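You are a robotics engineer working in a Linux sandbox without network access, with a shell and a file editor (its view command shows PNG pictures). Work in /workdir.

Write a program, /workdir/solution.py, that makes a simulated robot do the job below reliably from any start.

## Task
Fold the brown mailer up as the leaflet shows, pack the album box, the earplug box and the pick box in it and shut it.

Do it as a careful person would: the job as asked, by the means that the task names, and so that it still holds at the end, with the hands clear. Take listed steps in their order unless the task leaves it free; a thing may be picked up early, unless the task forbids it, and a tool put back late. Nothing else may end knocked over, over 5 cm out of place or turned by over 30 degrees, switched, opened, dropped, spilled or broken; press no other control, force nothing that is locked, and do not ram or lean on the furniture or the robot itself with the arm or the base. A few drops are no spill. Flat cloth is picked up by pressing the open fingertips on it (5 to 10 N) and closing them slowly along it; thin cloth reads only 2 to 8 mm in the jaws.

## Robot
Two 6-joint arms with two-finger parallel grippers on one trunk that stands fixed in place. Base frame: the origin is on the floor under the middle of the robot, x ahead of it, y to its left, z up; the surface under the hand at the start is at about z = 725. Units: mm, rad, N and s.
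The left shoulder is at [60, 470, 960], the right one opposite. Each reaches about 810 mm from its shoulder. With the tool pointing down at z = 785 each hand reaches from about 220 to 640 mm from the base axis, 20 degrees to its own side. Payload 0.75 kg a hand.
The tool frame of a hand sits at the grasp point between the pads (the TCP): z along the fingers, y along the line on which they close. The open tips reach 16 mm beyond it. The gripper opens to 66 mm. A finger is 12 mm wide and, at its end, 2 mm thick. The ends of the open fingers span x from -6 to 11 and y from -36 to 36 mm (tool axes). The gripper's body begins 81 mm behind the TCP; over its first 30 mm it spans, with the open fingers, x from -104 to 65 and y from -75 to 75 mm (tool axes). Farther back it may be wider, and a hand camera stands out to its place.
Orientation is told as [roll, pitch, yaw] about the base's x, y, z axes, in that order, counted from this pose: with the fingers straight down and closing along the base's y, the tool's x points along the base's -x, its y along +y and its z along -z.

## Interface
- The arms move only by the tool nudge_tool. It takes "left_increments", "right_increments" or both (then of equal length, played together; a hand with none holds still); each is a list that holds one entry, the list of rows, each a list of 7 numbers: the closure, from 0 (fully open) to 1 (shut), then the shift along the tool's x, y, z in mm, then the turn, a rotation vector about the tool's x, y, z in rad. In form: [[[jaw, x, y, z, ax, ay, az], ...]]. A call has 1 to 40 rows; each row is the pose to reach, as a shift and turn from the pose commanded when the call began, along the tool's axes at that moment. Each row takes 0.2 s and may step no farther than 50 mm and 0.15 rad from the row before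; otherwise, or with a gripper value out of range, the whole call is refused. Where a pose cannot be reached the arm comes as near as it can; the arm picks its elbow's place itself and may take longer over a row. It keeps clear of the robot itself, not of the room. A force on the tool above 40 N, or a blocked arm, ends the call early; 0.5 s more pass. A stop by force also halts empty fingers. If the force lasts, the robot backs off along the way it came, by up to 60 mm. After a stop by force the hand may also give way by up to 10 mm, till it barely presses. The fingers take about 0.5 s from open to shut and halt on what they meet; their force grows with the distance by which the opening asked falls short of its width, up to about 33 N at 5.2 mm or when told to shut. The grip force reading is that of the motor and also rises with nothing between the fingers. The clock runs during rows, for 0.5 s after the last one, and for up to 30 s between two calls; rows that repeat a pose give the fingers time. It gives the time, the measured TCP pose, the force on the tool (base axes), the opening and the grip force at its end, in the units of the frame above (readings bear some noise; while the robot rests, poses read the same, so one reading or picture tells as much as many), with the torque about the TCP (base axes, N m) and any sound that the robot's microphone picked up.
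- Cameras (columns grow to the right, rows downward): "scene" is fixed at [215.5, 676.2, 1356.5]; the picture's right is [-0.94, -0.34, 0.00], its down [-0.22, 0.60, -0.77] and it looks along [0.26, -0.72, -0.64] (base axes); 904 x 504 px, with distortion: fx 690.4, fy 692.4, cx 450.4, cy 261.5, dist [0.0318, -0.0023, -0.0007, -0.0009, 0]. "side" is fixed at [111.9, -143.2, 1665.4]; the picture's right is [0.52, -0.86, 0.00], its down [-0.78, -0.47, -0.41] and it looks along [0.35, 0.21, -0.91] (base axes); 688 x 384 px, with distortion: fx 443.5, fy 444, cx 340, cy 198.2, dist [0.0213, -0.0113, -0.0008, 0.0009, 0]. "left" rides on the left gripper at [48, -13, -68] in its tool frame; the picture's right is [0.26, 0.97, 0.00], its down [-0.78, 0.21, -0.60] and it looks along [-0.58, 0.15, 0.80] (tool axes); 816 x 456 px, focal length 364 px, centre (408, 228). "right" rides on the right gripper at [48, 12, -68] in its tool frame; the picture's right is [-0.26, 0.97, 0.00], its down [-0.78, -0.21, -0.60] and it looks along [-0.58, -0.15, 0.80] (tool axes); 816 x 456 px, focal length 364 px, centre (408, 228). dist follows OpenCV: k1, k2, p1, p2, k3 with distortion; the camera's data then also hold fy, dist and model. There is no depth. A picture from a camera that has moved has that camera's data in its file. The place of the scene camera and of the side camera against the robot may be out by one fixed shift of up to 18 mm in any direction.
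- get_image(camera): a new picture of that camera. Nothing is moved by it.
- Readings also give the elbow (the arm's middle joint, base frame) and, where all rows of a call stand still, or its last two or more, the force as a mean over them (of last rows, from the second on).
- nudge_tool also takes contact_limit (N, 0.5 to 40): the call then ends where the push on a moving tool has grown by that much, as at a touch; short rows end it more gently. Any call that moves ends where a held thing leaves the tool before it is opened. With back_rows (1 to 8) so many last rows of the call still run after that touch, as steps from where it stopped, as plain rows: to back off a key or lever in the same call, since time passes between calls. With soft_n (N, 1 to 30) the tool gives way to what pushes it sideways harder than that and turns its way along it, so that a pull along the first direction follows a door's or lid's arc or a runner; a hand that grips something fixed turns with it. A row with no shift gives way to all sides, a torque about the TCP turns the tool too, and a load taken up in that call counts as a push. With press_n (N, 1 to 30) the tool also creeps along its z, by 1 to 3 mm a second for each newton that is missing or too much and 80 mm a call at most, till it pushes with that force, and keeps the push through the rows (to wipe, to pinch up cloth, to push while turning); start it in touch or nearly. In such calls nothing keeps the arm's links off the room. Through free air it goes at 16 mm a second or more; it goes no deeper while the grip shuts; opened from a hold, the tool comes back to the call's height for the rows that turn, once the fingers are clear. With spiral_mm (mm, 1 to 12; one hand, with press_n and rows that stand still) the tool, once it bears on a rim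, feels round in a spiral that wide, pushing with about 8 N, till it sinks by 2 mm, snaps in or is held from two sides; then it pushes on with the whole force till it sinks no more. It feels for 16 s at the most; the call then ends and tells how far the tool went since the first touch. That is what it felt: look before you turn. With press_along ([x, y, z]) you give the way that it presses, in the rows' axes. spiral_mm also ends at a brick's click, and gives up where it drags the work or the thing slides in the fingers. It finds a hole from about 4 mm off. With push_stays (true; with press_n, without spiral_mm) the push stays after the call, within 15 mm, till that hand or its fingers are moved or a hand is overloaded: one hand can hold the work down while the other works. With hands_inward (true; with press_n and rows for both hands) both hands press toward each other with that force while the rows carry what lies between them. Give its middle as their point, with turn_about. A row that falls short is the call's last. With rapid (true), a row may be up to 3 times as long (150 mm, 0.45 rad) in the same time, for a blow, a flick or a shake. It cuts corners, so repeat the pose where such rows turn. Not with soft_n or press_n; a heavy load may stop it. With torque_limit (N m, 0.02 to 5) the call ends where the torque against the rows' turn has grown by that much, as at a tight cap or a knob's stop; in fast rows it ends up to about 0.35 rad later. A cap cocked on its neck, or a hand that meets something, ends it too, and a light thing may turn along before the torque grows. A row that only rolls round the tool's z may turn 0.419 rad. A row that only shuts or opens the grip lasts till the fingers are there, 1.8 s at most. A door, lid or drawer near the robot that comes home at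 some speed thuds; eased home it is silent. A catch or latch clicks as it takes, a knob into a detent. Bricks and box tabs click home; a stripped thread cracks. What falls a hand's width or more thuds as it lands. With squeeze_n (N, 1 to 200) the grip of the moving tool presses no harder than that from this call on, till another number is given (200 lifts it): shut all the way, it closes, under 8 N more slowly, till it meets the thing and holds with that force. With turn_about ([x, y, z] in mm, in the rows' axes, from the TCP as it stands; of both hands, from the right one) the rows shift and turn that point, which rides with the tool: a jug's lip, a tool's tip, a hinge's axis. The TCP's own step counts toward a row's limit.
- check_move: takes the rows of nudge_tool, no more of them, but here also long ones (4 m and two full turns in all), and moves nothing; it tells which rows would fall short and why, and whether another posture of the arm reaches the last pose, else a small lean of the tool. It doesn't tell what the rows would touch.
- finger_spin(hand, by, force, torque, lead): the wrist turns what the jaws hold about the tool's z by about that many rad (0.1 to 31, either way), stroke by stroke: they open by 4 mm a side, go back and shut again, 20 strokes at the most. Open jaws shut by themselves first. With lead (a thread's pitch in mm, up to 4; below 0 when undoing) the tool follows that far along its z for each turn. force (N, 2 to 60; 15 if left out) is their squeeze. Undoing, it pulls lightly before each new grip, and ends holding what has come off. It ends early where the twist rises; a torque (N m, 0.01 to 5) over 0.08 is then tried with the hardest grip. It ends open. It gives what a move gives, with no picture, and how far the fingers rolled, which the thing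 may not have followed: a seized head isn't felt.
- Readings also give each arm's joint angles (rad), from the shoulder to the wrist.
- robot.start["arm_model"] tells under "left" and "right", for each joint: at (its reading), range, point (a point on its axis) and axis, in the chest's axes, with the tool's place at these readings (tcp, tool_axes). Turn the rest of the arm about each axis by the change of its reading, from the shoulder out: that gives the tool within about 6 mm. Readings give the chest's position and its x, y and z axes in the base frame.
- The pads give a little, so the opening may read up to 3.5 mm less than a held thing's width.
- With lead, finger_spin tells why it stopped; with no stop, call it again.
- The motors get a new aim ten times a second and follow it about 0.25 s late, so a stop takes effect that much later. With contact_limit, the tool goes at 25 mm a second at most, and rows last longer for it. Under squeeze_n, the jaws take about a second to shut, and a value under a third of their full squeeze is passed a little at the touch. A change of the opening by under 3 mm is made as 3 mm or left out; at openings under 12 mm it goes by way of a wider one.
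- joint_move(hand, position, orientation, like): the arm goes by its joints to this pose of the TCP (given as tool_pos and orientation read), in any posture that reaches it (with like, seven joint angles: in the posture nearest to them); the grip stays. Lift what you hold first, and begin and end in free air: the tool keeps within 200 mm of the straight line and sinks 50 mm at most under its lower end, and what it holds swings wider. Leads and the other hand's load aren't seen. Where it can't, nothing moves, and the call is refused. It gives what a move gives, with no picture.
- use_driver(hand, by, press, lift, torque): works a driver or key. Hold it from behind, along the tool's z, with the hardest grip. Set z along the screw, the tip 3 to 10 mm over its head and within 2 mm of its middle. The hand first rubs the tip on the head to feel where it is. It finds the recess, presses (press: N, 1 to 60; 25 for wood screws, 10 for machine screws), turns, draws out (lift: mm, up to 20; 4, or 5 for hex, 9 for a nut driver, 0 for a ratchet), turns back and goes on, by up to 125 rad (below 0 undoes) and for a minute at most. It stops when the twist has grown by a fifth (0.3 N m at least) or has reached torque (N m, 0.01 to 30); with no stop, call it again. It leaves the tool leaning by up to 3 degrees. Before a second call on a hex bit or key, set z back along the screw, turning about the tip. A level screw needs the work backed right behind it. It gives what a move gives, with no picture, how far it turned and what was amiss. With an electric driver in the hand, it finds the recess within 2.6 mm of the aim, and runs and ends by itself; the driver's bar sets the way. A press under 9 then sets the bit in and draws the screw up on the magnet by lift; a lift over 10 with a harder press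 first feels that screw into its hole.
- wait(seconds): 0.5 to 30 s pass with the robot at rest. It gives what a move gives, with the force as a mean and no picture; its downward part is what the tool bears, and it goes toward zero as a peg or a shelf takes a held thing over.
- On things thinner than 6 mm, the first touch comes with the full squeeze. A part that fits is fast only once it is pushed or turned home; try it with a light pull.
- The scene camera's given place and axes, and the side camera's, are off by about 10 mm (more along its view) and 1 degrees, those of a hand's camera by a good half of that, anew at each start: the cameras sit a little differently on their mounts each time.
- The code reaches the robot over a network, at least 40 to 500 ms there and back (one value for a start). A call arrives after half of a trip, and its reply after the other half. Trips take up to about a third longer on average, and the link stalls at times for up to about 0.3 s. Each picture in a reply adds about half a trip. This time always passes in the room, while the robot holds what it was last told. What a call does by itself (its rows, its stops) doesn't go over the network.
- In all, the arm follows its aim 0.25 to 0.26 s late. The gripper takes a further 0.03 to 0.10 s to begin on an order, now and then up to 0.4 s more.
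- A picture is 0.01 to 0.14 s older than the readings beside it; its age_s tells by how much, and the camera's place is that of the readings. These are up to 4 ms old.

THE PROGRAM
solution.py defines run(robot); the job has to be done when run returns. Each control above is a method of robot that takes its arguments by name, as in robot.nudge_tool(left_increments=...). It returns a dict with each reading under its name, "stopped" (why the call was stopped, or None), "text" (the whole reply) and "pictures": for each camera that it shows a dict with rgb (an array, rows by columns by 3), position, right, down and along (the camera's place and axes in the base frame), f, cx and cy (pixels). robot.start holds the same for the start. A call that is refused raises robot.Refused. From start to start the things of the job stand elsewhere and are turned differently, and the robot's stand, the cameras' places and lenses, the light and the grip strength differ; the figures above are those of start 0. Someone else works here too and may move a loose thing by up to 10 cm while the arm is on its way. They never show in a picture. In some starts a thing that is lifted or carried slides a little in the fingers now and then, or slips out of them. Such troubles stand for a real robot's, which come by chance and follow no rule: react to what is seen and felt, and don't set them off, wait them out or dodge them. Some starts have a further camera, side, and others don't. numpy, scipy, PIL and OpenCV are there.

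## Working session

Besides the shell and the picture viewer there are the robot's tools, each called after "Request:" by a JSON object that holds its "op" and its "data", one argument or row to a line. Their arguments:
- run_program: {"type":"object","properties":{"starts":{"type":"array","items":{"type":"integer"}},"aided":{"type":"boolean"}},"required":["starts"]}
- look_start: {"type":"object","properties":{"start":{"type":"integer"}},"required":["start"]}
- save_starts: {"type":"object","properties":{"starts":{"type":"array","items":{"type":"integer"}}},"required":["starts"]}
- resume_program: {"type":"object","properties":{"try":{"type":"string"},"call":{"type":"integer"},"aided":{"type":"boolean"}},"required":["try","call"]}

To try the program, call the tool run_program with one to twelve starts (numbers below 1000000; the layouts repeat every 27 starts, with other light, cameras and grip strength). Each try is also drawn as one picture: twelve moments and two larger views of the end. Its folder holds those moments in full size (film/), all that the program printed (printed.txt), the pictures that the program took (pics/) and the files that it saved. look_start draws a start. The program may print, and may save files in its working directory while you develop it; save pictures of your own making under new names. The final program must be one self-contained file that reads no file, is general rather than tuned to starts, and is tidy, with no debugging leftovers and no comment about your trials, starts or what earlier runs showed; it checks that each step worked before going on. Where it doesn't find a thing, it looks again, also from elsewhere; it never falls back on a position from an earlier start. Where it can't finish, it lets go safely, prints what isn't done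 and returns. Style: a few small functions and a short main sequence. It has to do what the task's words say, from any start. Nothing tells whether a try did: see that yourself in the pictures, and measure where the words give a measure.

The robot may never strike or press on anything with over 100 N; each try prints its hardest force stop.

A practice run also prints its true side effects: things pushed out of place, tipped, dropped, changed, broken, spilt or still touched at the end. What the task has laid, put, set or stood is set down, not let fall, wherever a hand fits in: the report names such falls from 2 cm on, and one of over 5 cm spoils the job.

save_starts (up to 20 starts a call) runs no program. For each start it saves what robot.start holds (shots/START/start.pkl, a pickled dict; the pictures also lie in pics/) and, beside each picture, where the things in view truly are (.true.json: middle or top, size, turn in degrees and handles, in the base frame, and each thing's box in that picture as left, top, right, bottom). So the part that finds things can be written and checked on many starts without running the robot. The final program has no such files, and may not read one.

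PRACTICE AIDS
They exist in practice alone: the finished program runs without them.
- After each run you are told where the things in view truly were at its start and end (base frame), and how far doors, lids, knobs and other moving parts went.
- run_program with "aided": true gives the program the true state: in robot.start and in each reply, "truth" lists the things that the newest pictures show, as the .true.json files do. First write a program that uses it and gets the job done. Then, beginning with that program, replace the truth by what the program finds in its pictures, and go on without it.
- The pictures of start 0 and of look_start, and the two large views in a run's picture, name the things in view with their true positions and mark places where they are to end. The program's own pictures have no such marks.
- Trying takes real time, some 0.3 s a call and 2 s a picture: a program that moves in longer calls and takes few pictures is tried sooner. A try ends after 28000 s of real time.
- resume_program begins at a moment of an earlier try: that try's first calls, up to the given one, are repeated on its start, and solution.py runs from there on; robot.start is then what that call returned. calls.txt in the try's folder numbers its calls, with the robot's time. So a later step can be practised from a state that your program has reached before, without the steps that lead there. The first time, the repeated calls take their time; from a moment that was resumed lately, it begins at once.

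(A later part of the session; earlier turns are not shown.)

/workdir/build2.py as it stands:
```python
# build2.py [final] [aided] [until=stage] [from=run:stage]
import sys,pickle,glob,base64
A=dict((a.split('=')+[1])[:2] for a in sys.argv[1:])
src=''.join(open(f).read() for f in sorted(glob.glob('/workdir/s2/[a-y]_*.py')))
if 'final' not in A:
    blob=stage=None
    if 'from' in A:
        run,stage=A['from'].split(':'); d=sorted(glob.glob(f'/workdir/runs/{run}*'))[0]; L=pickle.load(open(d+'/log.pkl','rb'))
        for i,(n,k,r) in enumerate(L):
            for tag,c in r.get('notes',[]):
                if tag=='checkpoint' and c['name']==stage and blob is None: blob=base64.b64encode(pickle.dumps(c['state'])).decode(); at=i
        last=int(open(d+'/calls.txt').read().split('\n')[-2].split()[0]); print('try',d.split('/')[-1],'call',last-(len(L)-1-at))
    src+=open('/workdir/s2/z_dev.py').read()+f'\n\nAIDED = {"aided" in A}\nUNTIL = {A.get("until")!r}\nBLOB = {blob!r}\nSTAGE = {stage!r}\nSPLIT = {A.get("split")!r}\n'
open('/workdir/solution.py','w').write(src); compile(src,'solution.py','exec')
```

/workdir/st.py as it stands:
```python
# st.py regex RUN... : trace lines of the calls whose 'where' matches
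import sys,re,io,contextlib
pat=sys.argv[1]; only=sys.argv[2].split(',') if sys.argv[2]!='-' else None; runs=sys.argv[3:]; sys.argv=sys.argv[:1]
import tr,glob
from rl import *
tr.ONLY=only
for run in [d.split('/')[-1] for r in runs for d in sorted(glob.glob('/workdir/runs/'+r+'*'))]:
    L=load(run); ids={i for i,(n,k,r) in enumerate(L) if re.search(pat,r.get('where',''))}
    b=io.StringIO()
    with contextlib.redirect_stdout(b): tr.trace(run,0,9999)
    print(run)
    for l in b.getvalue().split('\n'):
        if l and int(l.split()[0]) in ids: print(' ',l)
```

Request:
{"op": "resume_program", "data": {
  "try": "060_start1108",
  "call": 158,
  "aided": true
}}

```text
start 1108: the program ran to its end; ended at 417 s after 32 calls; force stops 0; side effects: none; picture: runs/062_start1108/film.png
truly, at the start (base frame, mm): brown mailer middle [243.0, 2.0, 726.0], turned -115.0 degrees; album box middle [514.0, 132.0, 733.0], turned -80.0 degrees; brown mailer inside top [247.0, 0.0, 728.0], turned -115.0 degrees; earplug box middle [521.0, -287.0, 733.0], turned -21.0 degrees; pick box middle [403.0, 146.0, 733.0], turned -35.0 degrees; brown mailer left inner wall middle [325.0, 180.0, 726.0], turned to -0.0 degrees (shut 90.0, open 0.0); brown mailer left wall top middle [309.0, 146.0, 726.0], turned to -0.0 degrees (shut 90.0, open 0.0); brown mailer right lid wing middle [354.0, -156.0, 726.0], turned to 0.0 degrees (shut 90.0, open 0.0); brown mailer right back ear middle [276.0, -125.0, 726.0], turned to 0.0 degrees (shut 90.0, open 0.0); brown mailer left outer wall middle [293.0, 110.0, 726.0], turned to -0.0 degrees (shut 90.0, open 0.0); brown mailer left back ear middle [361.0, 60.0, 726.0], turned to 0.0 degrees (shut 90.0, open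 0.0); brown mailer lid middle [396.0, -68.0, 726.0], turned to -0.0 degrees (shut 90.0, open 0.0); brown mailer back wall middle [320.0, -33.0, 726.0], turned to -0.0 degrees (shut 90.0, open 0.0); brown mailer right outer wall middle [194.0, -106.0, 726.0], turned to -0.0 degrees (shut 90.0, open 0.0); brown mailer left lid wing middle [435.0, 22.0, 726.0], turned to 0.0 degrees (shut 90.0, open 0.0); brown mailer right wall top middle [178.0, -141.0, 726.0], turned to -0.0 degrees (shut 90.0, open 0.0)
truly, at the end (base frame, mm): brown mailer middle [368.0, -3.0, 726.0], turned -92.0 degrees; album box middle [505.0, 298.0, 733.0], turned 0.0 degrees; brown mailer inside top [372.0, -3.0, 728.0], turned -92.0 degrees; earplug box middle [521.0, -287.0, 733.0], turned -21.0 degrees; pick box middle [614.0, 296.0, 733.0], turned 180.0 degrees; brown mailer left lid wing middle [466.0, 92.0, 835.0], turned to -1.1 degrees (shut 90.0, open 0.0); brown mailer right lid wing middle [459.0, -104.0, 835.0], turned to 0.1 degrees (shut 90.0, open 0.0); brown mailer left front ear middle [308.0, 99.0, 759.0], turned to 24.5 degrees (shut 90.0, open 0.0); brown mailer right front ear middle [295.0, -102.0, 753.0], turned to 1.3 degrees (shut 90.0, open 0.0); brown mailer right inner wall middle [361.0, -199.0, 727.0], turned to -0.0 degrees (shut 90.0, open 0.0); brown mailer left inner wall middle [375.0, 193.0, 728.0], turned to 1.0 degrees (shut 90.0, open 0.0); brown mailer right wall top middle [363.0, -161.0, 727.0], turned to 1.0 degrees (shut 90.0, open 0.0); brown mailer left wall top middle [373.0, 155.0, 727.0], turned to 1.0 degrees (shut 90.0, open 0.0); brown mailer left back ear middle [429.0, 96.0, 760.0], turned to 15.1 degrees (shut 90.0, open 0.0); brown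 mailer right back ear middle [427.0, -106.0, 757.0], turned to -1.4 degrees (shut 90.0, open 0.0); brown mailer right outer wall middle [364.0, -122.0, 727.0], turned to 0.1 degrees (shut 90.0, open 0.0)
truly, parts that move: brown mailer left inner wall turns from 90 (shut) to 0 (open) degrees: -0 at the start, -0 to 1.3 on the way, 1 at the end; brown mailer left wall top turns from 90 (shut) to 0 (open) degrees: -0 at the start, -0 to 1.2 on the way, 1 at the end; brown mailer right lid wing turns from 90 (shut) to 0 (open) degrees: 0 at the start, 0 to 0.1 on the way, 0.1 at the end; brown mailer right back ear turns from 90 (shut) to 0 (open) degrees: 0 at the start, -1.4 to 0.2 on the way, -1.4 at the end; brown mailer left outer wall turns from 90 (shut) to 0 (open) degrees: -0 at the start, -0.1 to -0 on the way, -0 at the end; brown mailer left back ear turns from 90 (shut) to 0 (open) degrees: 0 at the start, 0 to 50.7 on the way, 15.1 at the end; brown mailer lid turns from 90 (shut) to 0 (open) degrees: -0 at the start, -1.4 to 9.7 on the way, 1.7 at the end; brown mailer back wall turns from 90 (shut) to 0 (open) degrees: -0 at the start, -0 to 131.8 on the way, 66.7 at the end
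cpu 4
```

```bash
cd /workdir; DIG=1 python3 st.py 'prise_ear$' Lfe 062_start1108 | cut -c1-120; cp -r s2 s2_062; python3 build2.py final; cp solution.py sol_062_final.py; wc -l solution.py
```

```text
062_start1108
  5 prise_ear l(-82,133,5.5)(-82,95,23.3)F(-2,3,2) |M367,-3,-2 Lfe=0.0
  6 prise_ear l(-82,119,3.1)(-83,84,20.0)F(-1,11,8) |M367,-3,-2 Lfe=0.0
  7 prise_ear l(-82,119,3.5)(-83,82,20.8)F(-1,20,11) |M367,-3,-2 Lfe=-0.0
  8 prise_ear l(-82,119,4.7)(-83,82,21.7)F(3,14,-5) |M367,-3,-2 Lfe=1.2
  9 prise_ear l(-84,103,38.8)(-84,67,55.4)F(-2,9,6) |M367,-3,-2 Lfe=54.5
  10 prise_ear l(-79,134,89.5)(-80,99,105.9)F(3,-3,-4) |M367,-3,-2 Lfe=23.8
1750 solution.py
```

Request:
{"op": "run_program", "data": {
  "starts": [2170,2171,2175,2183,2161,2164,2167,2168,2172,2180,2184,2186],
  "aided": false
}}

```text
start 2170: the program ran to its end; ended at 1216 s after 560 calls; force stops 0; side effects: none; picture: runs/063_start2170/film.png
truly, at the start (base frame, mm): brown mailer middle [272.0, -11.0, 726.0], turned -89.0 degrees; album box middle [497.0, 228.0, 733.0], turned 68.0 degrees; brown mailer inside top [276.0, -11.0, 728.0], turned -89.0 degrees; earplug box middle [408.0, -244.0, 733.0], turned -63.0 degrees; pick box middle [388.0, 263.0, 733.0], turned 67.0 degrees; brown mailer right back ear middle [357.0, -111.0, 726.0], turned to 0.0 degrees (shut 90.0, open 0.0); brown mailer back wall middle [357.0, -10.0, 726.0], turned to -0.0 degrees (shut 90.0, open 0.0); brown mailer right outer wall middle [274.0, -130.0, 726.0], turned to -0.0 degrees (shut 90.0, open 0.0); brown mailer right lid wing middle [440.0, -106.0, 726.0], turned to 0.0 degrees (shut 90.0, open 0.0); brown mailer right wall top middle [275.0, -169.0, 726.0], turned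 to -0.0 degrees (shut 90.0, open 0.0); brown mailer lid middle [440.0, -8.0, 726.0], turned to -0.0 degrees (shut 90.0, open 0.0); brown mailer right inner wall middle [275.0, -207.0, 726.0], turned to -0.0 degrees (shut 90.0, open 0.0); brown mailer right front ear middle [191.0, -114.0, 726.0], turned to -0.0 degrees (shut 90.0, open 0.0); brown mailer front wall middle [188.0, -12.0, 726.0], turned to 0.0 degrees (shut 90.0, open 0.0); brown mailer left back ear middle [354.0, 92.0, 726.0], turned to 0.0 degrees (shut 90.0, open 0.0); brown mailer tuck flap middle [519.0, -7.0, 726.0], turned to -0.0 degrees (shut 90.0, open 0.0)
truly, at the end (base frame, mm): brown mailer left wall top middle [370.0, 85.0, 798.0], turned to 89.7 degrees (shut 90.0, open 0.0); brown mailer right wall top middle [377.0, -76.0, 797.0], turned to 90.4 degrees (shut 90.0, open 0.0); brown mailer left outer wall middle [370.0, 88.0, 762.0], turned to 89.6 degrees (shut 90.0, open 0.0); brown mailer left lid wing middle [374.0, 77.0, 770.0], turned to 88.2 degrees (shut 90.0, open 0.0); brown mailer right outer wall middle [377.0, -79.0, 762.0], turned to 89.6 degrees (shut 90.0, open 0.0); brown mailer right lid wing middle [380.0, -68.0, 770.0], turned to 88.2 degrees (shut 90.0, open 0.0); brown mailer left inner wall middle [370.0, 81.0, 763.0], turned to 90.7 degrees (shut 90.0, open 0.0); brown mailer right inner wall middle [377.0, -72.0, 763.0], turned to 90.0 degrees (shut 90.0, open 0.0); brown mailer lid middle [375.0, 5.0, 796.0], turned to 91.4 degrees (shut 90.0, open 0.0); brown mailer tuck flap middle [328.0, 3.0, 763.0], turned to 88.2 degrees (shut 90.0, open 0.0); brown mailer front wall middle [325.0, 2.0, 762.0], turned to 90.1 degrees (shut 90.0, open 0.0); brown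 mailer back wall middle [422.0, 7.0, 762.0], turned to 90.3 degrees (shut 90.0, open 0.0); mailer leaflet middle [700.0, -6.0, 858.0], turned -90.0 degrees
truly, parts that move: brown mailer right back ear turns from 90 (shut) to 0 (open) degrees: 0 at the start, -54.3 to 140.4 on the way, 89.4 at the end; brown mailer back wall turns from 90 (shut) to 0 (open) degrees: -0 at the start, -0 to 156.4 on the way, 90.3 at the end; brown mailer right outer wall turns from 90 (shut) to 0 (open) degrees: -0 at the start, -0.1 to 90.3 on the way, 89.6 at the end; brown mailer right lid wing turns from 90 (shut) to 0 (open) degrees: 0 at the start, -0.2 to 99.3 on the way, 88.2 at the end; brown mailer right wall top turns from 90 (shut) to 0 (open) degrees: -0 at the start, -0 to 97.8 on the way, 90.4 at the end; brown mailer lid turns from 90 (shut) to 0 (open) degrees: -0 at the start, -48.8 to 91.5 on the way, 91.4 at the end; brown mailer right inner wall turns from 90 (shut) to 0 (open) degrees: -0 at the start, -0.1 to 110.3 on the way, 90 at the end; brown mailer right front ear turns from 90 (shut) to 0 (open) degrees: -0 at the start, -24.8 to 153.6 on the way, 89.4 at the end
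The mailer is folded, packed and shut.

start 2171: the program ran to its end; ended at 1379 s after 594 calls; force stops 0; side effects: none; picture: runs/063_start2171/film.png
truly, at the start (base frame, mm): brown mailer middle [362.0, -7.0, 726.0], turned -56.0 degrees; album box middle [466.0, 290.0, 733.0], turned -95.0 degrees; brown mailer inside top [366.0, -5.0, 728.0], turned -56.0 degrees; earplug box middle [597.0, -161.0, 733.0], turned 3.0 degrees; pick box middle [663.0, 268.0, 733.0], turned -50.0 degrees; brown mailer left lid wing middle [446.0, 167.0, 726.0], turned to 0.0 degrees (shut 90.0, open 0.0); brown mailer left back ear middle [375.0, 123.0, 726.0], turned to 0.0 degrees (shut 90.0, open 0.0); brown mailer left inner wall middle [253.0, 155.0, 726.0], turned to -0.0 degrees (shut 90.0, open 0.0); brown mailer left wall top middle [274.0, 124.0, 726.0], turned to -0.0 degrees (shut 90.0, open 0.0); brown mailer left outer wall middle [296.0, 92.0, 726.0], turned to -0.0 degrees (shut 90.0, open 0.0); brown mailer right front ear middle [350.0, -138.0, 726.0], turned to -0.0 degrees (shut 90.0, open 0.0); brown mailer front wall middle [293.0, -54.0, 726.0], turned to 0.0 degrees (shut 90.0, open 0.0); brown mailer right outer wall middle [429.0, -106.0, 726.0], turned to -0.0 degrees (shut 90.0, open 0.0); brown mailer lid middle [501.0, 86.0, 726.0], turned to -0.0 degrees (shut 90.0, open 0.0); brown mailer back wall middle [433.0, 40.0, 726.0], turned to -0.0 degrees (shut 90.0, open 0.0); brown mailer right wall top middle [451.0, -138.0, 726.0], turned to -0.0 degrees (shut 90.0, open 0.0)
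truly, at the end (base frame, mm): brown mailer right wall top middle [372.0, -80.0, 797.0], turned to 90.7 degrees (shut 90.0, open 0.0); brown mailer left wall top middle [378.0, 80.0, 797.0], turned to 90.4 degrees (shut 90.0, open 0.0); brown mailer right outer wall middle [372.0, -83.0, 762.0], turned to 89.6 degrees (shut 90.0, open 0.0); brown mailer right lid wing middle [375.0, -73.0, 770.0], turned to 88.2 degrees (shut 90.0, open 0.0); brown mailer left outer wall middle [378.0, 84.0, 762.0], turned to 89.6 degrees (shut 90.0, open 0.0); brown mailer left lid wing middle [381.0, 73.0, 770.0], turned to 88.2 degrees (shut 90.0, open 0.0); brown mailer right inner wall middle [372.0, -77.0, 763.0], turned to 89.7 degrees (shut 90.0, open 0.0); brown mailer left inner wall middle [378.0, 77.0, 763.0], turned to 90.0 degrees (shut 90.0, open 0.0); brown mailer lid middle [376.0, 0.0, 796.0], turned to 91.5 degrees (shut 90.0, open 0.0); brown mailer tuck flap middle [329.0, 2.0, 762.0], turned to 88.2 degrees (shut 90.0, open 0.0); brown mailer front wall middle [326.0, 2.0, 762.0], turned to 89.9 degrees (shut 90.0, open 0.0); brown mailer back wall middle [424.0, -1.0, 762.0], turned to 90.5 degrees (shut 90.0, open 0.0)
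truly, parts that move: brown mailer left lid wing turns from 90 (shut) to 0 (open) degrees: 0 at the start, -2.4 to 118.6 on the way, 88.2 at the end; brown mailer left back ear turns from 90 (shut) to 0 (open) degrees: 0 at the start, -68.4 to 145.6 on the way, 89.4 at the end; brown mailer left inner wall turns from 90 (shut) to 0 (open) degrees: -0 at the start, -0 to 109.6 on the way, 90 at the end; brown mailer left wall top turns from 90 (shut) to 0 (open) degrees: -0 at the start, -0 to 97.9 on the way, 90.4 at the end; brown mailer left outer wall turns from 90 (shut) to 0 (open) degrees: -0 at the start, -0.5 to 90.3 on the way, 89.6 at the end; brown mailer right front ear turns from 90 (shut) to 0 (open) degrees: -0 at the start, -26.8 to 152.1 on the way, 89.4 at the end; brown mailer front wall turns from 90 (shut) to 0 (open) degrees: 0 at the start, 0 to 148.3 on the way, 89.9 at the end; brown mailer right outer wall turns from 90 (shut) to 0 (open) degrees: -0 at the start, -0.1 to 90.3 on the way, 89.6 at the end
Trying again: the pick box slid in the fingers
The mailer is folded, packed and shut.

start 2175: the program ran to its end; ended at 1258 s after 569 calls; force stops 0; side effects: none; picture: runs/063_start2175/film.png
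truly, at the start (base frame, mm): brown mailer middle [346.0, 27.0, 726.0], turned -59.0 degrees; album box middle [385.0, 282.0, 733.0], turned -138.0 degrees; brown mailer inside top [349.0, 29.0, 728.0], turned -59.0 degrees; earplug box middle [555.0, -245.0, 733.0], turned 52.0 degrees; pick box middle [558.0, 310.0, 733.0], turned 97.0 degrees; brown mailer right front ear middle [328.0, -103.0, 726.0], turned to -0.0 degrees (shut 90.0, open 0.0); brown mailer right outer wall middle [408.0, -75.0, 726.0], turned to -0.0 degrees (shut 90.0, open 0.0); brown mailer right wall top middle [428.0, -108.0, 726.0], turned to -0.0 degrees (shut 90.0, open 0.0); brown mailer left lid wing middle [437.0, 197.0, 726.0], turned to 0.0 degrees (shut 90.0, open 0.0); brown mailer front wall middle [274.0, -17.0, 726.0], turned to 0.0 degrees (shut 90.0, open 0.0); brown mailer right inner wall middle [448.0, -140.0, 726.0], turned to -0.0 degrees (shut 90.0, open 0.0); brown mailer right back ear middle [470.0, -16.0, 726.0], turned to 0.0 degrees (shut 90.0, open 0.0); brown mailer left back ear middle [364.0, 157.0, 726.0], turned to 0.0 degrees (shut 90.0, open 0.0); brown mailer tuck flap middle [557.0, 155.0, 726.0], turned to -0.0 degrees (shut 90.0, open 0.0); brown mailer back wall middle [418.0, 71.0, 726.0], turned to -0.0 degrees (shut 90.0, open 0.0); brown mailer lid middle [489.0, 114.0, 726.0], turned to -0.0 degrees (shut 90.0, open 0.0)
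truly, at the end (base frame, mm): brown mailer left wall top middle [381.0, 79.0, 798.0], turned to 90.1 degrees (shut 90.0, open 0.0); brown mailer right wall top middle [387.0, -81.0, 798.0], turned to 90.3 degrees (shut 90.0, open 0.0); brown mailer left outer wall middle [380.0, 82.0, 762.0], turned to 89.6 degrees (shut 90.0, open 0.0); brown mailer left lid wing middle [384.0, 72.0, 771.0], turned to 88.2 degrees (shut 90.0, open 0.0); brown mailer right outer wall middle [387.0, -85.0, 762.0], turned to 89.6 degrees (shut 90.0, open 0.0); brown mailer right lid wing middle [390.0, -74.0, 771.0], turned to 88.2 degrees (shut 90.0, open 0.0); brown mailer left inner wall middle [381.0, 76.0, 763.0], turned to 90.2 degrees (shut 90.0, open 0.0); brown mailer right inner wall middle [387.0, -78.0, 763.0], turned to 90.1 degrees (shut 90.0, open 0.0); brown mailer lid middle [385.0, -1.0, 796.0], turned to 91.4 degrees (shut 90.0, open 0.0); brown mailer tuck flap middle [338.0, -3.0, 763.0], turned to 88.2 degrees (shut 90.0, open 0.0); brown mailer front wall middle [335.0, -3.0, 762.0], turned to 90.5 degrees (shut 90.0, open 0.0); brown mailer back wall middle [433.0, 1.0, 762.0], turned to 89.8 degrees (shut 90.0, open 0.0); mailer leaflet middle [742.0, 36.0, 858.0], turned -92.0 degrees
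truly, parts that move: brown mailer right front ear turns from 90 (shut) to 0 (open) degrees: -0 at the start, -23.9 to 153.4 on the way, 89.4 at the end; brown mailer right outer wall turns from 90 (shut) to 0 (open) degrees: -0 at the start, -0.1 to 90.3 on the way, 89.6 at the end; brown mailer right wall top turns from 90 (shut) to 0 (open) degrees: -0 at the start, -0 to 96 on the way, 90.3 at the end; brown mailer left lid wing turns from 90 (shut) to 0 (open) degrees: 0 at the start, -3.2 to 119.1 on the way, 88.2 at the end; brown mailer front wall turns from 90 (shut) to 0 (open) degrees: 0 at the start, 0 to 147.2 on the way, 90.5 at the end; brown mailer right inner wall turns from 90 (shut) to 0 (open) degrees: -0 at the start, -0 to 110.2 on the way, 90.1 at the end; brown mailer right back ear turns from 90 (shut) to 0 (open) degrees: 0 at the start, -60.9 to 142.1 on the way, 89.4 at the end; brown mailer left back ear turns from 90 (shut) to 0 (open) degrees: 0 at the start, -60.9 to 146.6 on the way, 89.4 at the end
The mailer is folded, packed and shut.

start 2183: the program ran to its end; ended at 1337 s after 542 calls; force stops 0; side effects: none; picture: runs/063_start2183/film.png
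truly, at the start (base frame, mm): brown mailer middle [305.0, 31.0, 726.0], turned -74.0 degrees; album box middle [365.0, 315.0, 733.0], turned -32.0 degrees; brown mailer inside top [309.0, 32.0, 728.0], turned -74.0 degrees; earplug box middle [660.0, -288.0, 733.0], turned 11.0 degrees; pick box middle [475.0, 279.0, 733.0], turned 113.0 degrees; brown mailer right outer wall middle [338.0, -83.0, 726.0], turned to -0.0 degrees (shut 90.0, open 0.0); brown mailer right back ear middle [413.0, -44.0, 726.0], turned to 0.0 degrees (shut 90.0, open 0.0); brown mailer right wall top middle [348.0, -121.0, 726.0], turned to -0.0 degrees (shut 90.0, open 0.0); brown mailer right front ear middle [253.0, -89.0, 726.0], turned to -0.0 degrees (shut 90.0, open 0.0); brown mailer right inner wall middle [359.0, -157.0, 726.0], turned to -0.0 degrees (shut 90.0, open 0.0); brown mailer back wall middle [386.0, 54.0, 726.0], turned to -0.0 degrees (shut 90.0, open 0.0); brown mailer front wall middle [224.0, 8.0, 726.0], turned to 0.0 degrees (shut 90.0, open 0.0); brown mailer right lid wing middle [492.0, -18.0, 726.0], turned to 0.0 degrees (shut 90.0, open 0.0); brown mailer lid middle [466.0, 77.0, 726.0], turned to -0.0 degrees (shut 90.0, open 0.0); brown mailer left back ear middle [357.0, 151.0, 726.0], turned to 0.0 degrees (shut 90.0, open 0.0); brown mailer left wall top middle [262.0, 183.0, 726.0], turned to -0.0 degrees (shut 90.0, open 0.0)
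truly, at the end (base frame, mm): brown mailer left wall top middle [370.0, 82.0, 798.0], turned to 90.1 degrees (shut 90.0, open 0.0); brown mailer right wall top middle [374.0, -78.0, 797.0], turned to 90.6 degrees (shut 90.0, open 0.0); brown mailer left outer wall middle [370.0, 86.0, 762.0], turned to 89.6 degrees (shut 90.0, open 0.0); brown mailer left lid wing middle [374.0, 75.0, 770.0], turned to 88.2 degrees (shut 90.0, open 0.0); brown mailer right outer wall middle [375.0, -81.0, 762.0], turned to 89.6 degrees (shut 90.0, open 0.0); brown mailer right lid wing middle [377.0, -71.0, 770.0], turned to 88.2 degrees (shut 90.0, open 0.0); brown mailer left inner wall middle [370.0, 79.0, 763.0], turned to 90.2 degrees (shut 90.0, open 0.0); brown mailer right inner wall middle [374.0, -75.0, 763.0], turned to 89.7 degrees (shut 90.0, open 0.0); brown mailer lid middle [374.0, 2.0, 796.0], turned to 91.4 degrees (shut 90.0, open 0.0); brown mailer tuck flap middle [326.0, 1.0, 763.0], turned to 88.2 degrees (shut 90.0, open 0.0); brown mailer front wall middle [323.0, 1.0, 762.0], turned to 90.2 degrees (shut 90.0, open 0.0); brown mailer back wall middle [421.0, 3.0, 762.0], turned to 90.2 degrees (shut 90.0, open 0.0); mailer leaflet middle [739.0, 70.0, 858.0], turned -89.0 degrees
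truly, parts that move: brown mailer right outer wall turns from 90 (shut) to 0 (open) degrees: -0 at the start, -0.1 to 90.3 on the way, 89.6 at the end; brown mailer right back ear turns from 90 (shut) to 0 (open) degrees: 0 at the start, -65.9 to 142.4 on the way, 89.4 at the end; brown mailer right wall top turns from 90 (shut) to 0 (open) degrees: -0 at the start, -0 to 98 on the way, 90.6 at the end; brown mailer right front ear turns from 90 (shut) to 0 (open) degrees: -0 at the start, -25.7 to 150.9 on the way, 89.4 at the end; brown mailer right inner wall turns from 90 (shut) to 0 (open) degrees: -0 at the start, -0.1 to 109.8 on the way, 89.7 at the end; brown mailer back wall turns from 90 (shut) to 0 (open) degrees: -0 at the start, -0 to 159.8 on the way, 90.2 at the end; brown mailer front wall turns from 90 (shut) to 0 (open) degrees: 0 at the start, 0 to 147.8 on the way, 90.2 at the end; brown mailer right lid wing turns from 90 (shut) to 0 (open) degrees: 0 at the start, -0.6 to 99.4 on the way, 88.2 at the end
The mailer is folded, packed and shut.

start 2161: the program ran to its end; ended at 1189 s after 541 calls; force stops 0; side effects: none; picture: runs/063_start2161/film.png
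truly, at the start (base frame, mm): brown mailer middle [243.0, 2.0, 726.0], turned -115.0 degrees; album box middle [514.0, 132.0, 733.0], turned -80.0 degrees; brown mailer inside top [247.0, 0.0, 728.0], turned -115.0 degrees; earplug box middle [521.0, -287.0, 733.0], turned -21.0 degrees; pick box middle [403.0, 146.0, 733.0], turned -35.0 degrees; brown mailer left inner wall middle [325.0, 180.0, 726.0], turned to -0.0 degrees (shut 90.0, open 0.0); brown mailer left wall top middle [309.0, 146.0, 726.0], turned to -0.0 degrees (shut 90.0, open 0.0); brown mailer left outer wall middle [293.0, 110.0, 726.0], turned to -0.0 degrees (shut 90.0, open 0.0); brown mailer left back ear middle [361.0, 60.0, 726.0], turned to 0.0 degrees (shut 90.0, open 0.0); brown mailer left lid wing middle [435.0, 22.0, 726.0], turned to 0.0 degrees (shut 90.0, open 0.0); brown mailer left front ear middle [210.0, 129.0, 726.0], turned to -0.0 degrees (shut 90.0, open 0.0); brown mailer back wall middle [320.0, -33.0, 726.0], turned to -0.0 degrees (shut 90.0, open 0.0); brown mailer right lid wing middle [354.0, -156.0, 726.0], turned to 0.0 degrees (shut 90.0, open 0.0); brown mailer lid middle [396.0, -68.0, 726.0], turned to -0.0 degrees (shut 90.0, open 0.0); brown mailer right back ear middle [276.0, -125.0, 726.0], turned to 0.0 degrees (shut 90.0, open 0.0); brown mailer front wall middle [167.0, 37.0, 726.0], turned to 0.0 degrees (shut 90.0, open 0.0)
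truly, at the end (base frame, mm): brown mailer left wall top middle [373.0, 79.0, 798.0], turned to 90.2 degrees (shut 90.0, open 0.0); brown mailer right wall top middle [375.0, -81.0, 798.0], turned to 90.1 degrees (shut 90.0, open 0.0); brown mailer left outer wall middle [373.0, 82.0, 762.0], turned to 89.6 degrees (shut 90.0, open 0.0); brown mailer left lid wing middle [376.0, 72.0, 770.0], turned to 88.2 degrees (shut 90.0, open 0.0); brown mailer right outer wall middle [375.0, -85.0, 762.0], turned to 89.6 degrees (shut 90.0, open 0.0); brown mailer right lid wing middle [379.0, -74.0, 770.0], turned to 88.2 degrees (shut 90.0, open 0.0); brown mailer left inner wall middle [373.0, 76.0, 763.0], turned to 90.1 degrees (shut 90.0, open 0.0); brown mailer right inner wall middle [375.0, -78.0, 763.0], turned to 90.3 degrees (shut 90.0, open 0.0); brown mailer lid middle [376.0, -1.0, 796.0], turned to 91.4 degrees (shut 90.0, open 0.0); brown mailer tuck flap middle [328.0, -2.0, 763.0], turned to 88.2 degrees (shut 90.0, open 0.0); brown mailer front wall middle [325.0, -2.0, 762.0], turned to 90.2 degrees (shut 90.0, open 0.0); brown mailer back wall middle [423.0, 0.0, 762.0], turned to 90.1 degrees (shut 90.0, open 0.0); mailer leaflet middle [694.0, -50.0, 858.0], turned -90.0 degrees
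truly, parts that move: brown mailer left inner wall turns from 90 (shut) to 0 (open) degrees: -0 at the start, -0 to 110.3 on the way, 90.1 at the end; brown mailer left wall top turns from 90 (shut) to 0 (open) degrees: -0 at the start, -0 to 98 on the way, 90.2 at the end; brown mailer left outer wall turns from 90 (shut) to 0 (open) degrees: -0 at the start, -0.8 to 90.3 on the way, 89.6 at the end; brown mailer left back ear turns from 90 (shut) to 0 (open) degrees: 0 at the start, -60.6 to 149.1 on the way, 89.4 at the end; brown mailer left lid wing turns from 90 (shut) to 0 (open) degrees: 0 at the start, -3.7 to 119.3 on the way, 88.2 at the end; brown mailer left front ear turns from 90 (shut) to 0 (open) degrees: -0 at the start, -23.8 to 153.4 on the way, 89.4 at the end; brown mailer back wall turns from 90 (shut) to 0 (open) degrees: -0 at the start, -0 to 158.2 on the way, 90.1 at the end; brown mailer right lid wing turns from 90 (shut) to 0 (open) degrees: 0 at the start, -0.1 to 98.7 on the way, 88.2 at the end
The mailer is folded, packed and shut.

start 2164: the program ran to its end; ended at 1202 s after 560 calls; force stops 0; side effects: none; picture: runs/063_start2164/film.png
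truly, at the start (base frame, mm): brown mailer middle [315.0, 23.0, 726.0], turned -104.0 degrees; album box middle [482.0, 296.0, 733.0], turned 154.0 degrees; brown mailer inside top [319.0, 22.0, 728.0], turned -104.0 degrees; earplug box middle [451.0, -234.0, 733.0], turned -67.0 degrees; pick box middle [528.0, 190.0, 733.0], turned -15.0 degrees; brown mailer left wall top middle [352.0, 176.0, 726.0], turned to -0.0 degrees (shut 90.0, open 0.0); brown mailer left inner wall middle [361.0, 213.0, 726.0], turned to -0.0 degrees (shut 90.0, open 0.0); brown mailer left outer wall middle [343.0, 138.0, 726.0], turned to -0.0 degrees (shut 90.0, open 0.0); brown mailer left back ear middle [419.0, 102.0, 726.0], turned to 0.0 degrees (shut 90.0, open 0.0); brown mailer right back ear middle [371.0, -96.0, 726.0], turned to 0.0 degrees (shut 90.0, open 0.0); brown mailer left front ear middle [258.0, 141.0, 726.0], turned to -0.0 degrees (shut 90.0, open 0.0); brown mailer right outer wall middle [287.0, -93.0, 726.0], turned to -0.0 degrees (shut 90.0, open 0.0); brown mailer right wall top middle [277.0, -131.0, 726.0], turned to -0.0 degrees (shut 90.0, open 0.0); brown mailer back wall middle [397.0, 3.0, 726.0], turned to -0.0 degrees (shut 90.0, open 0.0); brown mailer right lid wing middle [453.0, -112.0, 726.0], turned to 0.0 degrees (shut 90.0, open 0.0); brown mailer right inner wall middle [268.0, -167.0, 726.0], turned to -0.0 degrees (shut 90.0, open 0.0)
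truly, at the end (base frame, mm): brown mailer left wall top middle [377.0, 82.0, 798.0], turned to 90.0 degrees (shut 90.0, open 0.0); brown mailer right wall top middle [379.0, -79.0, 798.0], turned to 90.3 degrees (shut 90.0, open 0.0); brown mailer left outer wall middle [377.0, 85.0, 762.0], turned to 89.6 degrees (shut 90.0, open 0.0); brown mailer left lid wing middle [381.0, 74.0, 770.0], turned to 88.3 degrees (shut 90.0, open 0.0); brown mailer right outer wall middle [379.0, -82.0, 762.0], turned to 89.6 degrees (shut 90.0, open 0.0); brown mailer right lid wing middle [383.0, -71.0, 770.0], turned to 88.2 degrees (shut 90.0, open 0.0); brown mailer left inner wall middle [377.0, 78.0, 763.0], turned to 90.3 degrees (shut 90.0, open 0.0); brown mailer right inner wall middle [379.0, -75.0, 763.0], turned to 90.1 degrees (shut 90.0, open 0.0); brown mailer lid middle [380.0, 2.0, 796.0], turned to 91.4 degrees (shut 90.0, open 0.0); brown mailer tuck flap middle [333.0, 1.0, 763.0], turned to 88.2 degrees (shut 90.0, open 0.0); brown mailer front wall middle [330.0, 1.0, 762.0], turned to 90.4 degrees (shut 90.0, open 0.0); brown mailer back wall middle [427.0, 2.0, 762.0], turned to 90.0 degrees (shut 90.0, open 0.0); mailer leaflet middle [694.0, 0.0, 858.0], turned -90.0 degrees
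truly, parts that move: brown mailer left wall top turns from 90 (shut) to 0 (open) degrees: -0 at the start, -0 to 98 on the way, 90 at the end; brown mailer left inner wall turns from 90 (shut) to 0 (open) degrees: -0 at the start, -0 to 109.7 on the way, 90.3 at the end; brown mailer left outer wall turns from 90 (shut) to 0 (open) degrees: -0 at the start, -0.9 to 90.3 on the way, 89.6 at the end; brown mailer left back ear turns from 90 (shut) to 0 (open) degrees: 0 at the start, -59.6 to 148.3 on the way, 89.4 at the end; brown mailer right back ear turns from 90 (shut) to 0 (open) degrees: 0 at the start, -59.6 to 141.5 on the way, 89.4 at the end; brown mailer left front ear turns from 90 (shut) to 0 (open) degrees: -0 at the start, -27.2 to 153 on the way, 89.4 at the end; brown mailer right outer wall turns from 90 (shut) to 0 (open) degrees: -0 at the start, -0.1 to 90.3 on the way, 89.6 at the end; brown mailer right wall top turns from 90 (shut) to 0 (open) degrees: -0 at the start, -0 to 97.8 on the way, 90.3 at the end
The mailer is folded, packed and shut.

start 2167: the program ran to its end; ended at 1171 s after 541 calls; force stops 0; side effects: none; picture: runs/063_start2167/film.png
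truly, at the start (base frame, mm): brown mailer middle [265.0, 54.0, 726.0], turned -100.0 degrees; album box middle [383.0, 299.0, 733.0], turned 147.0 degrees; brown mailer inside top [269.0, 54.0, 728.0], turned -100.0 degrees; earplug box middle [361.0, -208.0, 733.0], turned -88.0 degrees; pick box middle [536.0, 358.0, 733.0], turned -96.0 degrees; brown mailer right back ear middle [330.0, -60.0, 726.0], turned to 0.0 degrees (shut 90.0, open 0.0); brown mailer back wall middle [349.0, 40.0, 726.0], turned to -0.0 degrees (shut 90.0, open 0.0); brown mailer right lid wing middle [412.0, -71.0, 726.0], turned to 0.0 degrees (shut 90.0, open 0.0); brown mailer lid middle [430.0, 26.0, 726.0], turned to -0.0 degrees (shut 90.0, open 0.0); brown mailer right outer wall middle [245.0, -63.0, 726.0], turned to -0.0 degrees (shut 90.0, open 0.0); brown mailer right wall top middle [238.0, -101.0, 726.0], turned to -0.0 degrees (shut 90.0, open 0.0); brown mailer tuck flap middle [508.0, 12.0, 726.0], turned to -0.0 degrees (shut 90.0, open 0.0); brown mailer right inner wall middle [232.0, -139.0, 726.0], turned to -0.0 degrees (shut 90.0, open 0.0); brown mailer left back ear middle [364.0, 140.0, 726.0], turned to 0.0 degrees (shut 90.0, open 0.0); brown mailer left lid wing middle [446.0, 122.0, 726.0], turned to 0.0 degrees (shut 90.0, open 0.0); brown mailer left inner wall middle [299.0, 247.0, 726.0], turned to -0.0 degrees (shut 90.0, open 0.0)
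truly, at the end (base frame, mm): brown mailer left wall top middle [378.0, 80.0, 798.0], turned to 90.1 degrees (shut 90.0, open 0.0); brown mailer right wall top middle [376.0, -80.0, 797.0], turned to 90.7 degrees (shut 90.0, open 0.0); brown mailer left outer wall middle [378.0, 84.0, 762.0], turned to 89.6 degrees (shut 90.0, open 0.0); brown mailer left lid wing middle [381.0, 73.0, 770.0], turned to 88.2 degrees (shut 90.0, open 0.0); brown mailer right outer wall middle [376.0, -83.0, 762.0], turned to 89.6 degrees (shut 90.0, open 0.0); brown mailer right lid wing middle [379.0, -73.0, 771.0], turned to 88.2 degrees (shut 90.0, open 0.0); brown mailer left inner wall middle [378.0, 77.0, 763.0], turned to 90.3 degrees (shut 90.0, open 0.0); brown mailer right inner wall middle [376.0, -77.0, 763.0], turned to 89.7 degrees (shut 90.0, open 0.0); brown mailer lid middle [379.0, 0.0, 796.0], turned to 91.4 degrees (shut 90.0, open 0.0); brown mailer tuck flap middle [331.0, 1.0, 763.0], turned to 88.2 degrees (shut 90.0, open 0.0); brown mailer front wall middle [328.0, 1.0, 762.0], turned to 90.5 degrees (shut 90.0, open 0.0); brown mailer back wall middle [426.0, 0.0, 762.0], turned to 89.9 degrees (shut 90.0, open 0.0); mailer leaflet middle [696.0, -4.0, 858.0], turned -90.0 degrees
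truly, parts that move: brown mailer right back ear turns from 90 (shut) to 0 (open) degrees: 0 at the start, -63.3 to 141.7 on the way, 89.4 at the end; brown mailer back wall turns from 90 (shut) to 0 (open) degrees: -0 at the start, -0 to 159 on the way, 89.9 at the end; brown mailer right lid wing turns from 90 (shut) to 0 (open) degrees: 0 at the start, -0.7 to 98.7 on the way, 88.2 at the end; brown mailer lid turns from 90 (shut) to 0 (open) degrees: -0 at the start, -49.8 to 91.5 on the way, 91.4 at the end; brown mailer right outer wall turns from 90 (shut) to 0 (open) degrees: -0 at the start, -0.2 to 90.3 on the way, 89.6 at the end; brown mailer right wall top turns from 90 (shut) to 0 (open) degrees: -0 at the start, -0 to 97.8 on the way, 90.7 at the end; brown mailer tuck flap turns from 90 (shut) to 0 (open) degrees: -0 at the start, -1.7 to 122.8 on the way, 88.2 at the end; brown mailer right inner wall turns from 90 (shut) to 0 (open) degrees: -0 at the start, -0 to 110.1 on the way, 89.7 at the end
The mailer is folded, packed and shut.

start 2168: the program ran to its end; ended at 1437 s after 541 calls; force stops 0; side effects: none; picture: runs/063_start2168/film.png
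truly, at the start (base frame, mm): brown mailer middle [309.0, -12.0, 726.0], turned -75.0 degrees; album box middle [432.0, 266.0, 733.0], turned 36.0 degrees; brown mailer inside top [313.0, -11.0, 728.0], turned -75.0 degrees; earplug box middle [506.0, -230.0, 733.0], turned -75.0 degrees; pick box middle [622.0, 274.0, 733.0], turned 20.0 degrees; brown mailer right back ear middle [415.0, -89.0, 726.0], turned to 0.0 degrees (shut 90.0, open 0.0); brown mailer right outer wall middle [340.0, -127.0, 726.0], turned to -0.0 degrees (shut 90.0, open 0.0); brown mailer right wall top middle [350.0, -165.0, 726.0], turned to -0.0 degrees (shut 90.0, open 0.0); brown mailer right lid wing middle [495.0, -64.0, 726.0], turned to 0.0 degrees (shut 90.0, open 0.0); brown mailer back wall middle [391.0, 10.0, 726.0], turned to -0.0 degrees (shut 90.0, open 0.0); brown mailer right inner wall middle [360.0, -201.0, 726.0], turned to -0.0 degrees (shut 90.0, open 0.0); brown mailer lid middle [471.0, 31.0, 726.0], turned to -0.0 degrees (shut 90.0, open 0.0); brown mailer right front ear middle [255.0, -132.0, 726.0], turned to -0.0 degrees (shut 90.0, open 0.0); brown mailer front wall middle [228.0, -34.0, 726.0], turned to 0.0 degrees (shut 90.0, open 0.0); brown mailer tuck flap middle [547.0, 51.0, 726.0], turned to -0.0 degrees (shut 90.0, open 0.0); brown mailer left back ear middle [363.0, 107.0, 726.0], turned to 0.0 degrees (shut 90.0, open 0.0)
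truly, at the end (base frame, mm): brown mailer left wall top middle [370.0, 80.0, 797.0], turned to 90.6 degrees (shut 90.0, open 0.0); brown mailer right wall top middle [370.0, -80.0, 798.0], turned to 90.3 degrees (shut 90.0, open 0.0); brown mailer right outer wall middle [370.0, -83.0, 762.0], turned to 89.6 degrees (shut 90.0, open 0.0); brown mailer left lid wing middle [373.0, 73.0, 771.0], turned to 88.2 degrees (shut 90.0, open 0.0); brown mailer left outer wall middle [369.0, 84.0, 762.0], turned to 89.6 degrees (shut 90.0, open 0.0); brown mailer right lid wing middle [374.0, -73.0, 771.0], turned to 88.2 degrees (shut 90.0, open 0.0); brown mailer right inner wall middle [370.0, -77.0, 763.0], turned to 90.1 degrees (shut 90.0, open 0.0); brown mailer left inner wall middle [370.0, 77.0, 763.0], turned to 89.8 degrees (shut 90.0, open 0.0); brown mailer lid middle [372.0, 0.0, 796.0], turned to 91.4 degrees (shut 90.0, open 0.0); brown mailer tuck flap middle [324.0, 0.0, 763.0], turned to 88.2 degrees (shut 90.0, open 0.0); brown mailer front wall middle [321.0, 0.0, 762.0], turned to 90.5 degrees (shut 90.0, open 0.0); brown mailer back wall middle [419.0, 0.0, 762.0], turned to 89.9 degrees (shut 90.0, open 0.0); mailer leaflet middle [742.0, -11.0, 858.0], turned -87.0 degrees
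truly, parts that move: brown mailer right back ear turns from 90 (shut) to 0 (open) degrees: 0 at the start, -69.8 to 143.8 on the way, 89.4 at the end; brown mailer right outer wall turns from 90 (shut) to 0 (open) degrees: -0 at the start, -0.1 to 90.3 on the way, 89.6 at the end; brown mailer right wall top turns from 90 (shut) to 0 (open) degrees: -0 at the start, -0 to 97.9 on the way, 90.3 at the end; brown mailer right lid wing turns from 90 (shut) to 0 (open) degrees: 0 at the start, -0.5 to 98.9 on the way, 88.2 at the end; brown mailer back wall turns from 90 (shut) to 0 (open) degrees: -0 at the start, -0 to 160.8 on the way, 89.9 at the end; brown mailer right inner wall turns from 90 (shut) to 0 (open) degrees: -0 at the start, -0.1 to 110.3 on the way, 90.1 at the end; brown mailer lid turns from 90 (shut) to 0 (open) degrees: -0 at the start, -46.2 to 91.5 on the way, 91.4 at the end; brown mailer right front ear turns from 90 (shut) to 0 (open) degrees: -0 at the start, -25 to 152.8 on the way, 89.4 at the end
The mailer is folded, packed and shut.

start 2172: the program ran to its end; ended at 1452 s after 559 calls; force stops 0; side effects: none; picture: runs/063_start2172/film.png
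truly, at the start (base frame, mm): brown mailer middle [279.0, -118.0, 726.0], turned -83.0 degrees; album box middle [374.0, 161.0, 733.0], turned -38.0 degrees; brown mailer inside top [283.0, -117.0, 728.0], turned -83.0 degrees; earplug box middle [487.0, -287.0, 733.0], turned -139.0 degrees; pick box middle [494.0, 123.0, 733.0], turned -74.0 degrees; brown mailer right lid wing middle [456.0, -194.0, 726.0], turned to 0.0 degrees (shut 90.0, open 0.0); brown mailer right back ear middle [374.0, -208.0, 726.0], turned to 0.0 degrees (shut 90.0, open 0.0); brown mailer right wall top middle [299.0, -274.0, 726.0], turned to -0.0 degrees (shut 90.0, open 0.0); brown mailer right inner wall middle [303.0, -312.0, 726.0], turned to -0.0 degrees (shut 90.0, open 0.0); brown mailer right outer wall middle [294.0, -236.0, 726.0], turned to -0.0 degrees (shut 90.0, open 0.0); brown mailer left back ear middle [348.0, -6.0, 726.0], turned to 0.0 degrees (shut 90.0, open 0.0); brown mailer left wall top middle [259.0, 39.0, 726.0], turned to -0.0 degrees (shut 90.0, open 0.0); brown mailer left inner wall middle [254.0, 77.0, 726.0], turned to -0.0 degrees (shut 90.0, open 0.0); brown mailer left outer wall middle [264.0, 0.0, 726.0], turned to -0.0 degrees (shut 90.0, open 0.0); brown mailer left lid wing middle [431.0, 1.0, 726.0], turned to 0.0 degrees (shut 90.0, open 0.0); brown mailer lid middle [445.0, -97.0, 726.0], turned to -0.0 degrees (shut 90.0, open 0.0)
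truly, at the end (base frame, mm): brown mailer left wall top middle [367.0, 77.0, 797.0], turned to 91.2 degrees (shut 90.0, open 0.0); brown mailer right wall top middle [374.0, -83.0, 797.0], turned to 90.8 degrees (shut 90.0, open 0.0); brown mailer left outer wall middle [367.0, 80.0, 762.0], turned to 89.6 degrees (shut 90.0, open 0.0); brown mailer left lid wing middle [371.0, 70.0, 770.0], turned to 88.2 degrees (shut 90.0, open 0.0); brown mailer right outer wall middle [374.0, -87.0, 762.0], turned to 89.6 degrees (shut 90.0, open 0.0); brown mailer right lid wing middle [377.0, -76.0, 770.0], turned to 88.2 degrees (shut 90.0, open 0.0); brown mailer left inner wall middle [367.0, 73.0, 763.0], turned to 89.2 degrees (shut 90.0, open 0.0); brown mailer right inner wall middle [374.0, -80.0, 763.0], turned to 89.6 degrees (shut 90.0, open 0.0); brown mailer lid middle [372.0, -3.0, 796.0], turned to 91.4 degrees (shut 90.0, open 0.0); brown mailer tuck flap middle [325.0, -5.0, 763.0], turned to 88.2 degrees (shut 90.0, open 0.0); brown mailer front wall middle [322.0, -5.0, 762.0], turned to 90.3 degrees (shut 90.0, open 0.0); brown mailer back wall middle [419.0, -1.0, 762.0], turned to 90.1 degrees (shut 90.0, open 0.0); mailer leaflet middle [694.0, -100.0, 858.0], turned -90.0 degrees
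truly, parts that move: brown mailer right lid wing turns from 90 (shut) to 0 (open) degrees: 0 at the start, 0 to 100.1 on the way, 88.2 at the end; brown mailer right back ear turns from 90 (shut) to 0 (open) degrees: 0 at the start, -67.3 to 142.9 on the way, 89.4 at the end; brown mailer right wall top turns from 90 (shut) to 0 (open) degrees: -0 at the start, -0 to 98.1 on the way, 90.8 at the end; brown mailer right inner wall turns from 90 (shut) to 0 (open) degrees: -0 at the start, -0.1 to 109.9 on the way, 89.6 at the end; brown mailer right outer wall turns from 90 (shut) to 0 (open) degrees: -0 at the start, -0.1 to 90.3 on the way, 89.6 at the end; brown mailer left back ear turns from 90 (shut) to 0 (open) degrees: 0 at the start, -67.3 to 148.8 on the way, 89.4 at the end; brown mailer left wall top turns from 90 (shut) to 0 (open) degrees: -0 at the start, -0 to 98 on the way, 91.2 at the end; brown mailer left inner wall turns from 90 (shut) to 0 (open) degrees: -0 at the start, -0 to 109.9 on the way, 89.2 at the end
The mailer is folded, packed and shut.

start 2180: the program ran to its end; ended at 1384 s after 566 calls; force stops 0; side effects: none; picture: runs/063_start2180/film.png
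truly, at the start (base frame, mm): brown mailer middle [350.0, 4.0, 726.0], turned -113.0 degrees; album box middle [485.0, 286.0, 733.0], turned 143.0 degrees; brown mailer inside top [354.0, 3.0, 728.0], turned -113.0 degrees; earplug box middle [388.0, -256.0, 733.0], turned 32.0 degrees; pick box middle [616.0, 286.0, 733.0], turned 99.0 degrees; brown mailer right front ear middle [234.0, -56.0, 726.0], turned to -0.0 degrees (shut 90.0, open 0.0); brown mailer right outer wall middle [303.0, -105.0, 726.0], turned to -0.0 degrees (shut 90.0, open 0.0); brown mailer right wall top middle [288.0, -141.0, 726.0], turned to -0.0 degrees (shut 90.0, open 0.0); brown mailer front wall middle [273.0, 37.0, 726.0], turned to 0.0 degrees (shut 90.0, open 0.0); brown mailer left inner wall middle [428.0, 184.0, 726.0], turned to -0.0 degrees (shut 90.0, open 0.0); brown mailer left wall top middle [413.0, 149.0, 726.0], turned to -0.0 degrees (shut 90.0, open 0.0); brown mailer right inner wall middle [273.0, -176.0, 726.0], turned to -0.0 degrees (shut 90.0, open 0.0); brown mailer right back ear middle [386.0, -122.0, 726.0], turned to 0.0 degrees (shut 90.0, open 0.0); brown mailer left front ear middle [314.0, 130.0, 726.0], turned to -0.0 degrees (shut 90.0, open 0.0); brown mailer left outer wall middle [397.0, 113.0, 726.0], turned to -0.0 degrees (shut 90.0, open 0.0); brown mailer back wall middle [428.0, -29.0, 726.0], turned to -0.0 degrees (shut 90.0, open 0.0)
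truly, at the end (base frame, mm): brown mailer right wall top middle [376.0, -78.0, 798.0], turned to 89.9 degrees (shut 90.0, open 0.0); brown mailer left wall top middle [367.0, 82.0, 798.0], turned to 89.5 degrees (shut 90.0, open 0.0); brown mailer right outer wall middle [376.0, -81.0, 762.0], turned to 89.6 degrees (shut 90.0, open 0.0); brown mailer right lid wing middle [378.0, -70.0, 770.0], turned to 88.2 degrees (shut 90.0, open 0.0); brown mailer left outer wall middle [367.0, 85.0, 762.0], turned to 89.6 degrees (shut 90.0, open 0.0); brown mailer left lid wing middle [371.0, 75.0, 770.0], turned to 88.2 degrees (shut 90.0, open 0.0); brown mailer right inner wall middle [375.0, -75.0, 763.0], turned to 90.5 degrees (shut 90.0, open 0.0); brown mailer left inner wall middle [367.0, 79.0, 763.0], turned to 90.9 degrees (shut 90.0, open 0.0); brown mailer lid middle [373.0, 2.0, 796.0], turned to 91.4 degrees (shut 90.0, open 0.0); brown mailer tuck flap middle [325.0, 0.0, 763.0], turned to 88.2 degrees (shut 90.0, open 0.0); brown mailer front wall middle [322.0, -1.0, 762.0], turned to 90.3 degrees (shut 90.0, open 0.0); brown mailer back wall middle [420.0, 5.0, 762.0], turned to 90.0 degrees (shut 90.0, open 0.0); mailer leaflet middle [740.0, -7.0, 858.0], turned -92.0 degrees
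truly, parts that move: brown mailer right front ear turns from 90 (shut) to 0 (open) degrees: -0 at the start, -25.6 to 152.9 on the way, 89.4 at the end; brown mailer right outer wall turns from 90 (shut) to 0 (open) degrees: -0 at the start, -0.1 to 90.3 on the way, 89.6 at the end; brown mailer right wall top turns from 90 (shut) to 0 (open) degrees: -0 at the start, -0 to 98.1 on the way, 89.9 at the end; brown mailer front wall turns from 90 (shut) to 0 (open) degrees: 0 at the start, 0 to 147.7 on the way, 90.3 at the end; brown mailer left inner wall turns from 90 (shut) to 0 (open) degrees: -0 at the start, -0 to 109.6 on the way, 90.9 at the end; brown mailer left wall top turns from 90 (shut) to 0 (open) degrees: -0 at the start, -0 to 97.8 on the way, 89.5 at the end; brown mailer right inner wall turns from 90 (shut) to 0 (open) degrees: -0 at the start, -0.1 to 109.3 on the way, 90.5 at the end; brown mailer right back ear turns from 90 (shut) to 0 (open) degrees: 0 at the start, -62.7 to 142.4 on the way, 89.4 at the end
Trying again: the album box is not where it was seen
The mailer is folded, packed and shut.

start 2184: the program ran to its end; ended at 1473 s after 576 calls; force stops 0; side effects: none; picture: runs/063_start2184/film.png
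truly, at the start (base frame, mm): brown mailer middle [274.0, 159.0, 726.0], turned -82.0 degrees; album box middle [344.0, 426.0, 733.0], turned 25.0 degrees; brown mailer inside top [278.0, 160.0, 728.0], turned -82.0 degrees; earplug box middle [398.0, -88.0, 733.0], turned 139.0 degrees; pick box middle [457.0, 395.0, 733.0], turned 153.0 degrees; brown mailer right wall top middle [295.0, 3.0, 726.0], turned to -0.0 degrees (shut 90.0, open 0.0); brown mailer right outer wall middle [290.0, 41.0, 726.0], turned to -0.0 degrees (shut 90.0, open 0.0); brown mailer right inner wall middle [300.0, -35.0, 726.0], turned to -0.0 degrees (shut 90.0, open 0.0); brown mailer right front ear middle [205.0, 48.0, 726.0], turned to -0.0 degrees (shut 90.0, open 0.0); brown mailer right back ear middle [369.0, 70.0, 726.0], turned to 0.0 degrees (shut 90.0, open 0.0); brown mailer left inner wall middle [247.0, 353.0, 726.0], turned to -0.0 degrees (shut 90.0, open 0.0); brown mailer left wall top middle [253.0, 316.0, 726.0], turned to -0.0 degrees (shut 90.0, open 0.0); brown mailer front wall middle [190.0, 148.0, 726.0], turned to 0.0 degrees (shut 90.0, open 0.0); brown mailer back wall middle [358.0, 171.0, 726.0], turned to -0.0 degrees (shut 90.0, open 0.0); brown mailer right lid wing middle [452.0, 85.0, 726.0], turned to 0.0 degrees (shut 90.0, open 0.0); brown mailer left outer wall middle [258.0, 277.0, 726.0], turned to -0.0 degrees (shut 90.0, open 0.0)
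truly, at the end (base frame, mm): brown mailer left wall top middle [382.0, 81.0, 797.0], turned to 90.9 degrees (shut 90.0, open 0.0); brown mailer right wall top middle [382.0, -79.0, 798.0], turned to 90.3 degrees (shut 90.0, open 0.0); brown mailer left outer wall middle [382.0, 85.0, 762.0], turned to 89.6 degrees (shut 90.0, open 0.0); brown mailer left lid wing middle [385.0, 74.0, 770.0], turned to 88.2 degrees (shut 90.0, open 0.0); brown mailer right outer wall middle [382.0, -82.0, 762.0], turned to 89.6 degrees (shut 90.0, open 0.0); brown mailer right lid wing middle [385.0, -72.0, 770.0], turned to 88.2 degrees (shut 90.0, open 0.0); brown mailer left inner wall middle [382.0, 78.0, 763.0], turned to 89.5 degrees (shut 90.0, open 0.0); brown mailer right inner wall middle [382.0, -76.0, 763.0], turned to 90.1 degrees (shut 90.0, open 0.0); brown mailer lid middle [383.0, 1.0, 796.0], turned to 91.4 degrees (shut 90.0, open 0.0); brown mailer tuck flap middle [336.0, 1.0, 763.0], turned to 88.2 degrees (shut 90.0, open 0.0); brown mailer front wall middle [333.0, 1.0, 762.0], turned to 90.4 degrees (shut 90.0, open 0.0); brown mailer back wall middle [431.0, 1.0, 762.0], turned to 90.0 degrees (shut 90.0, open 0.0); mailer leaflet middle [697.0, 106.0, 858.0], turned -91.0 degrees
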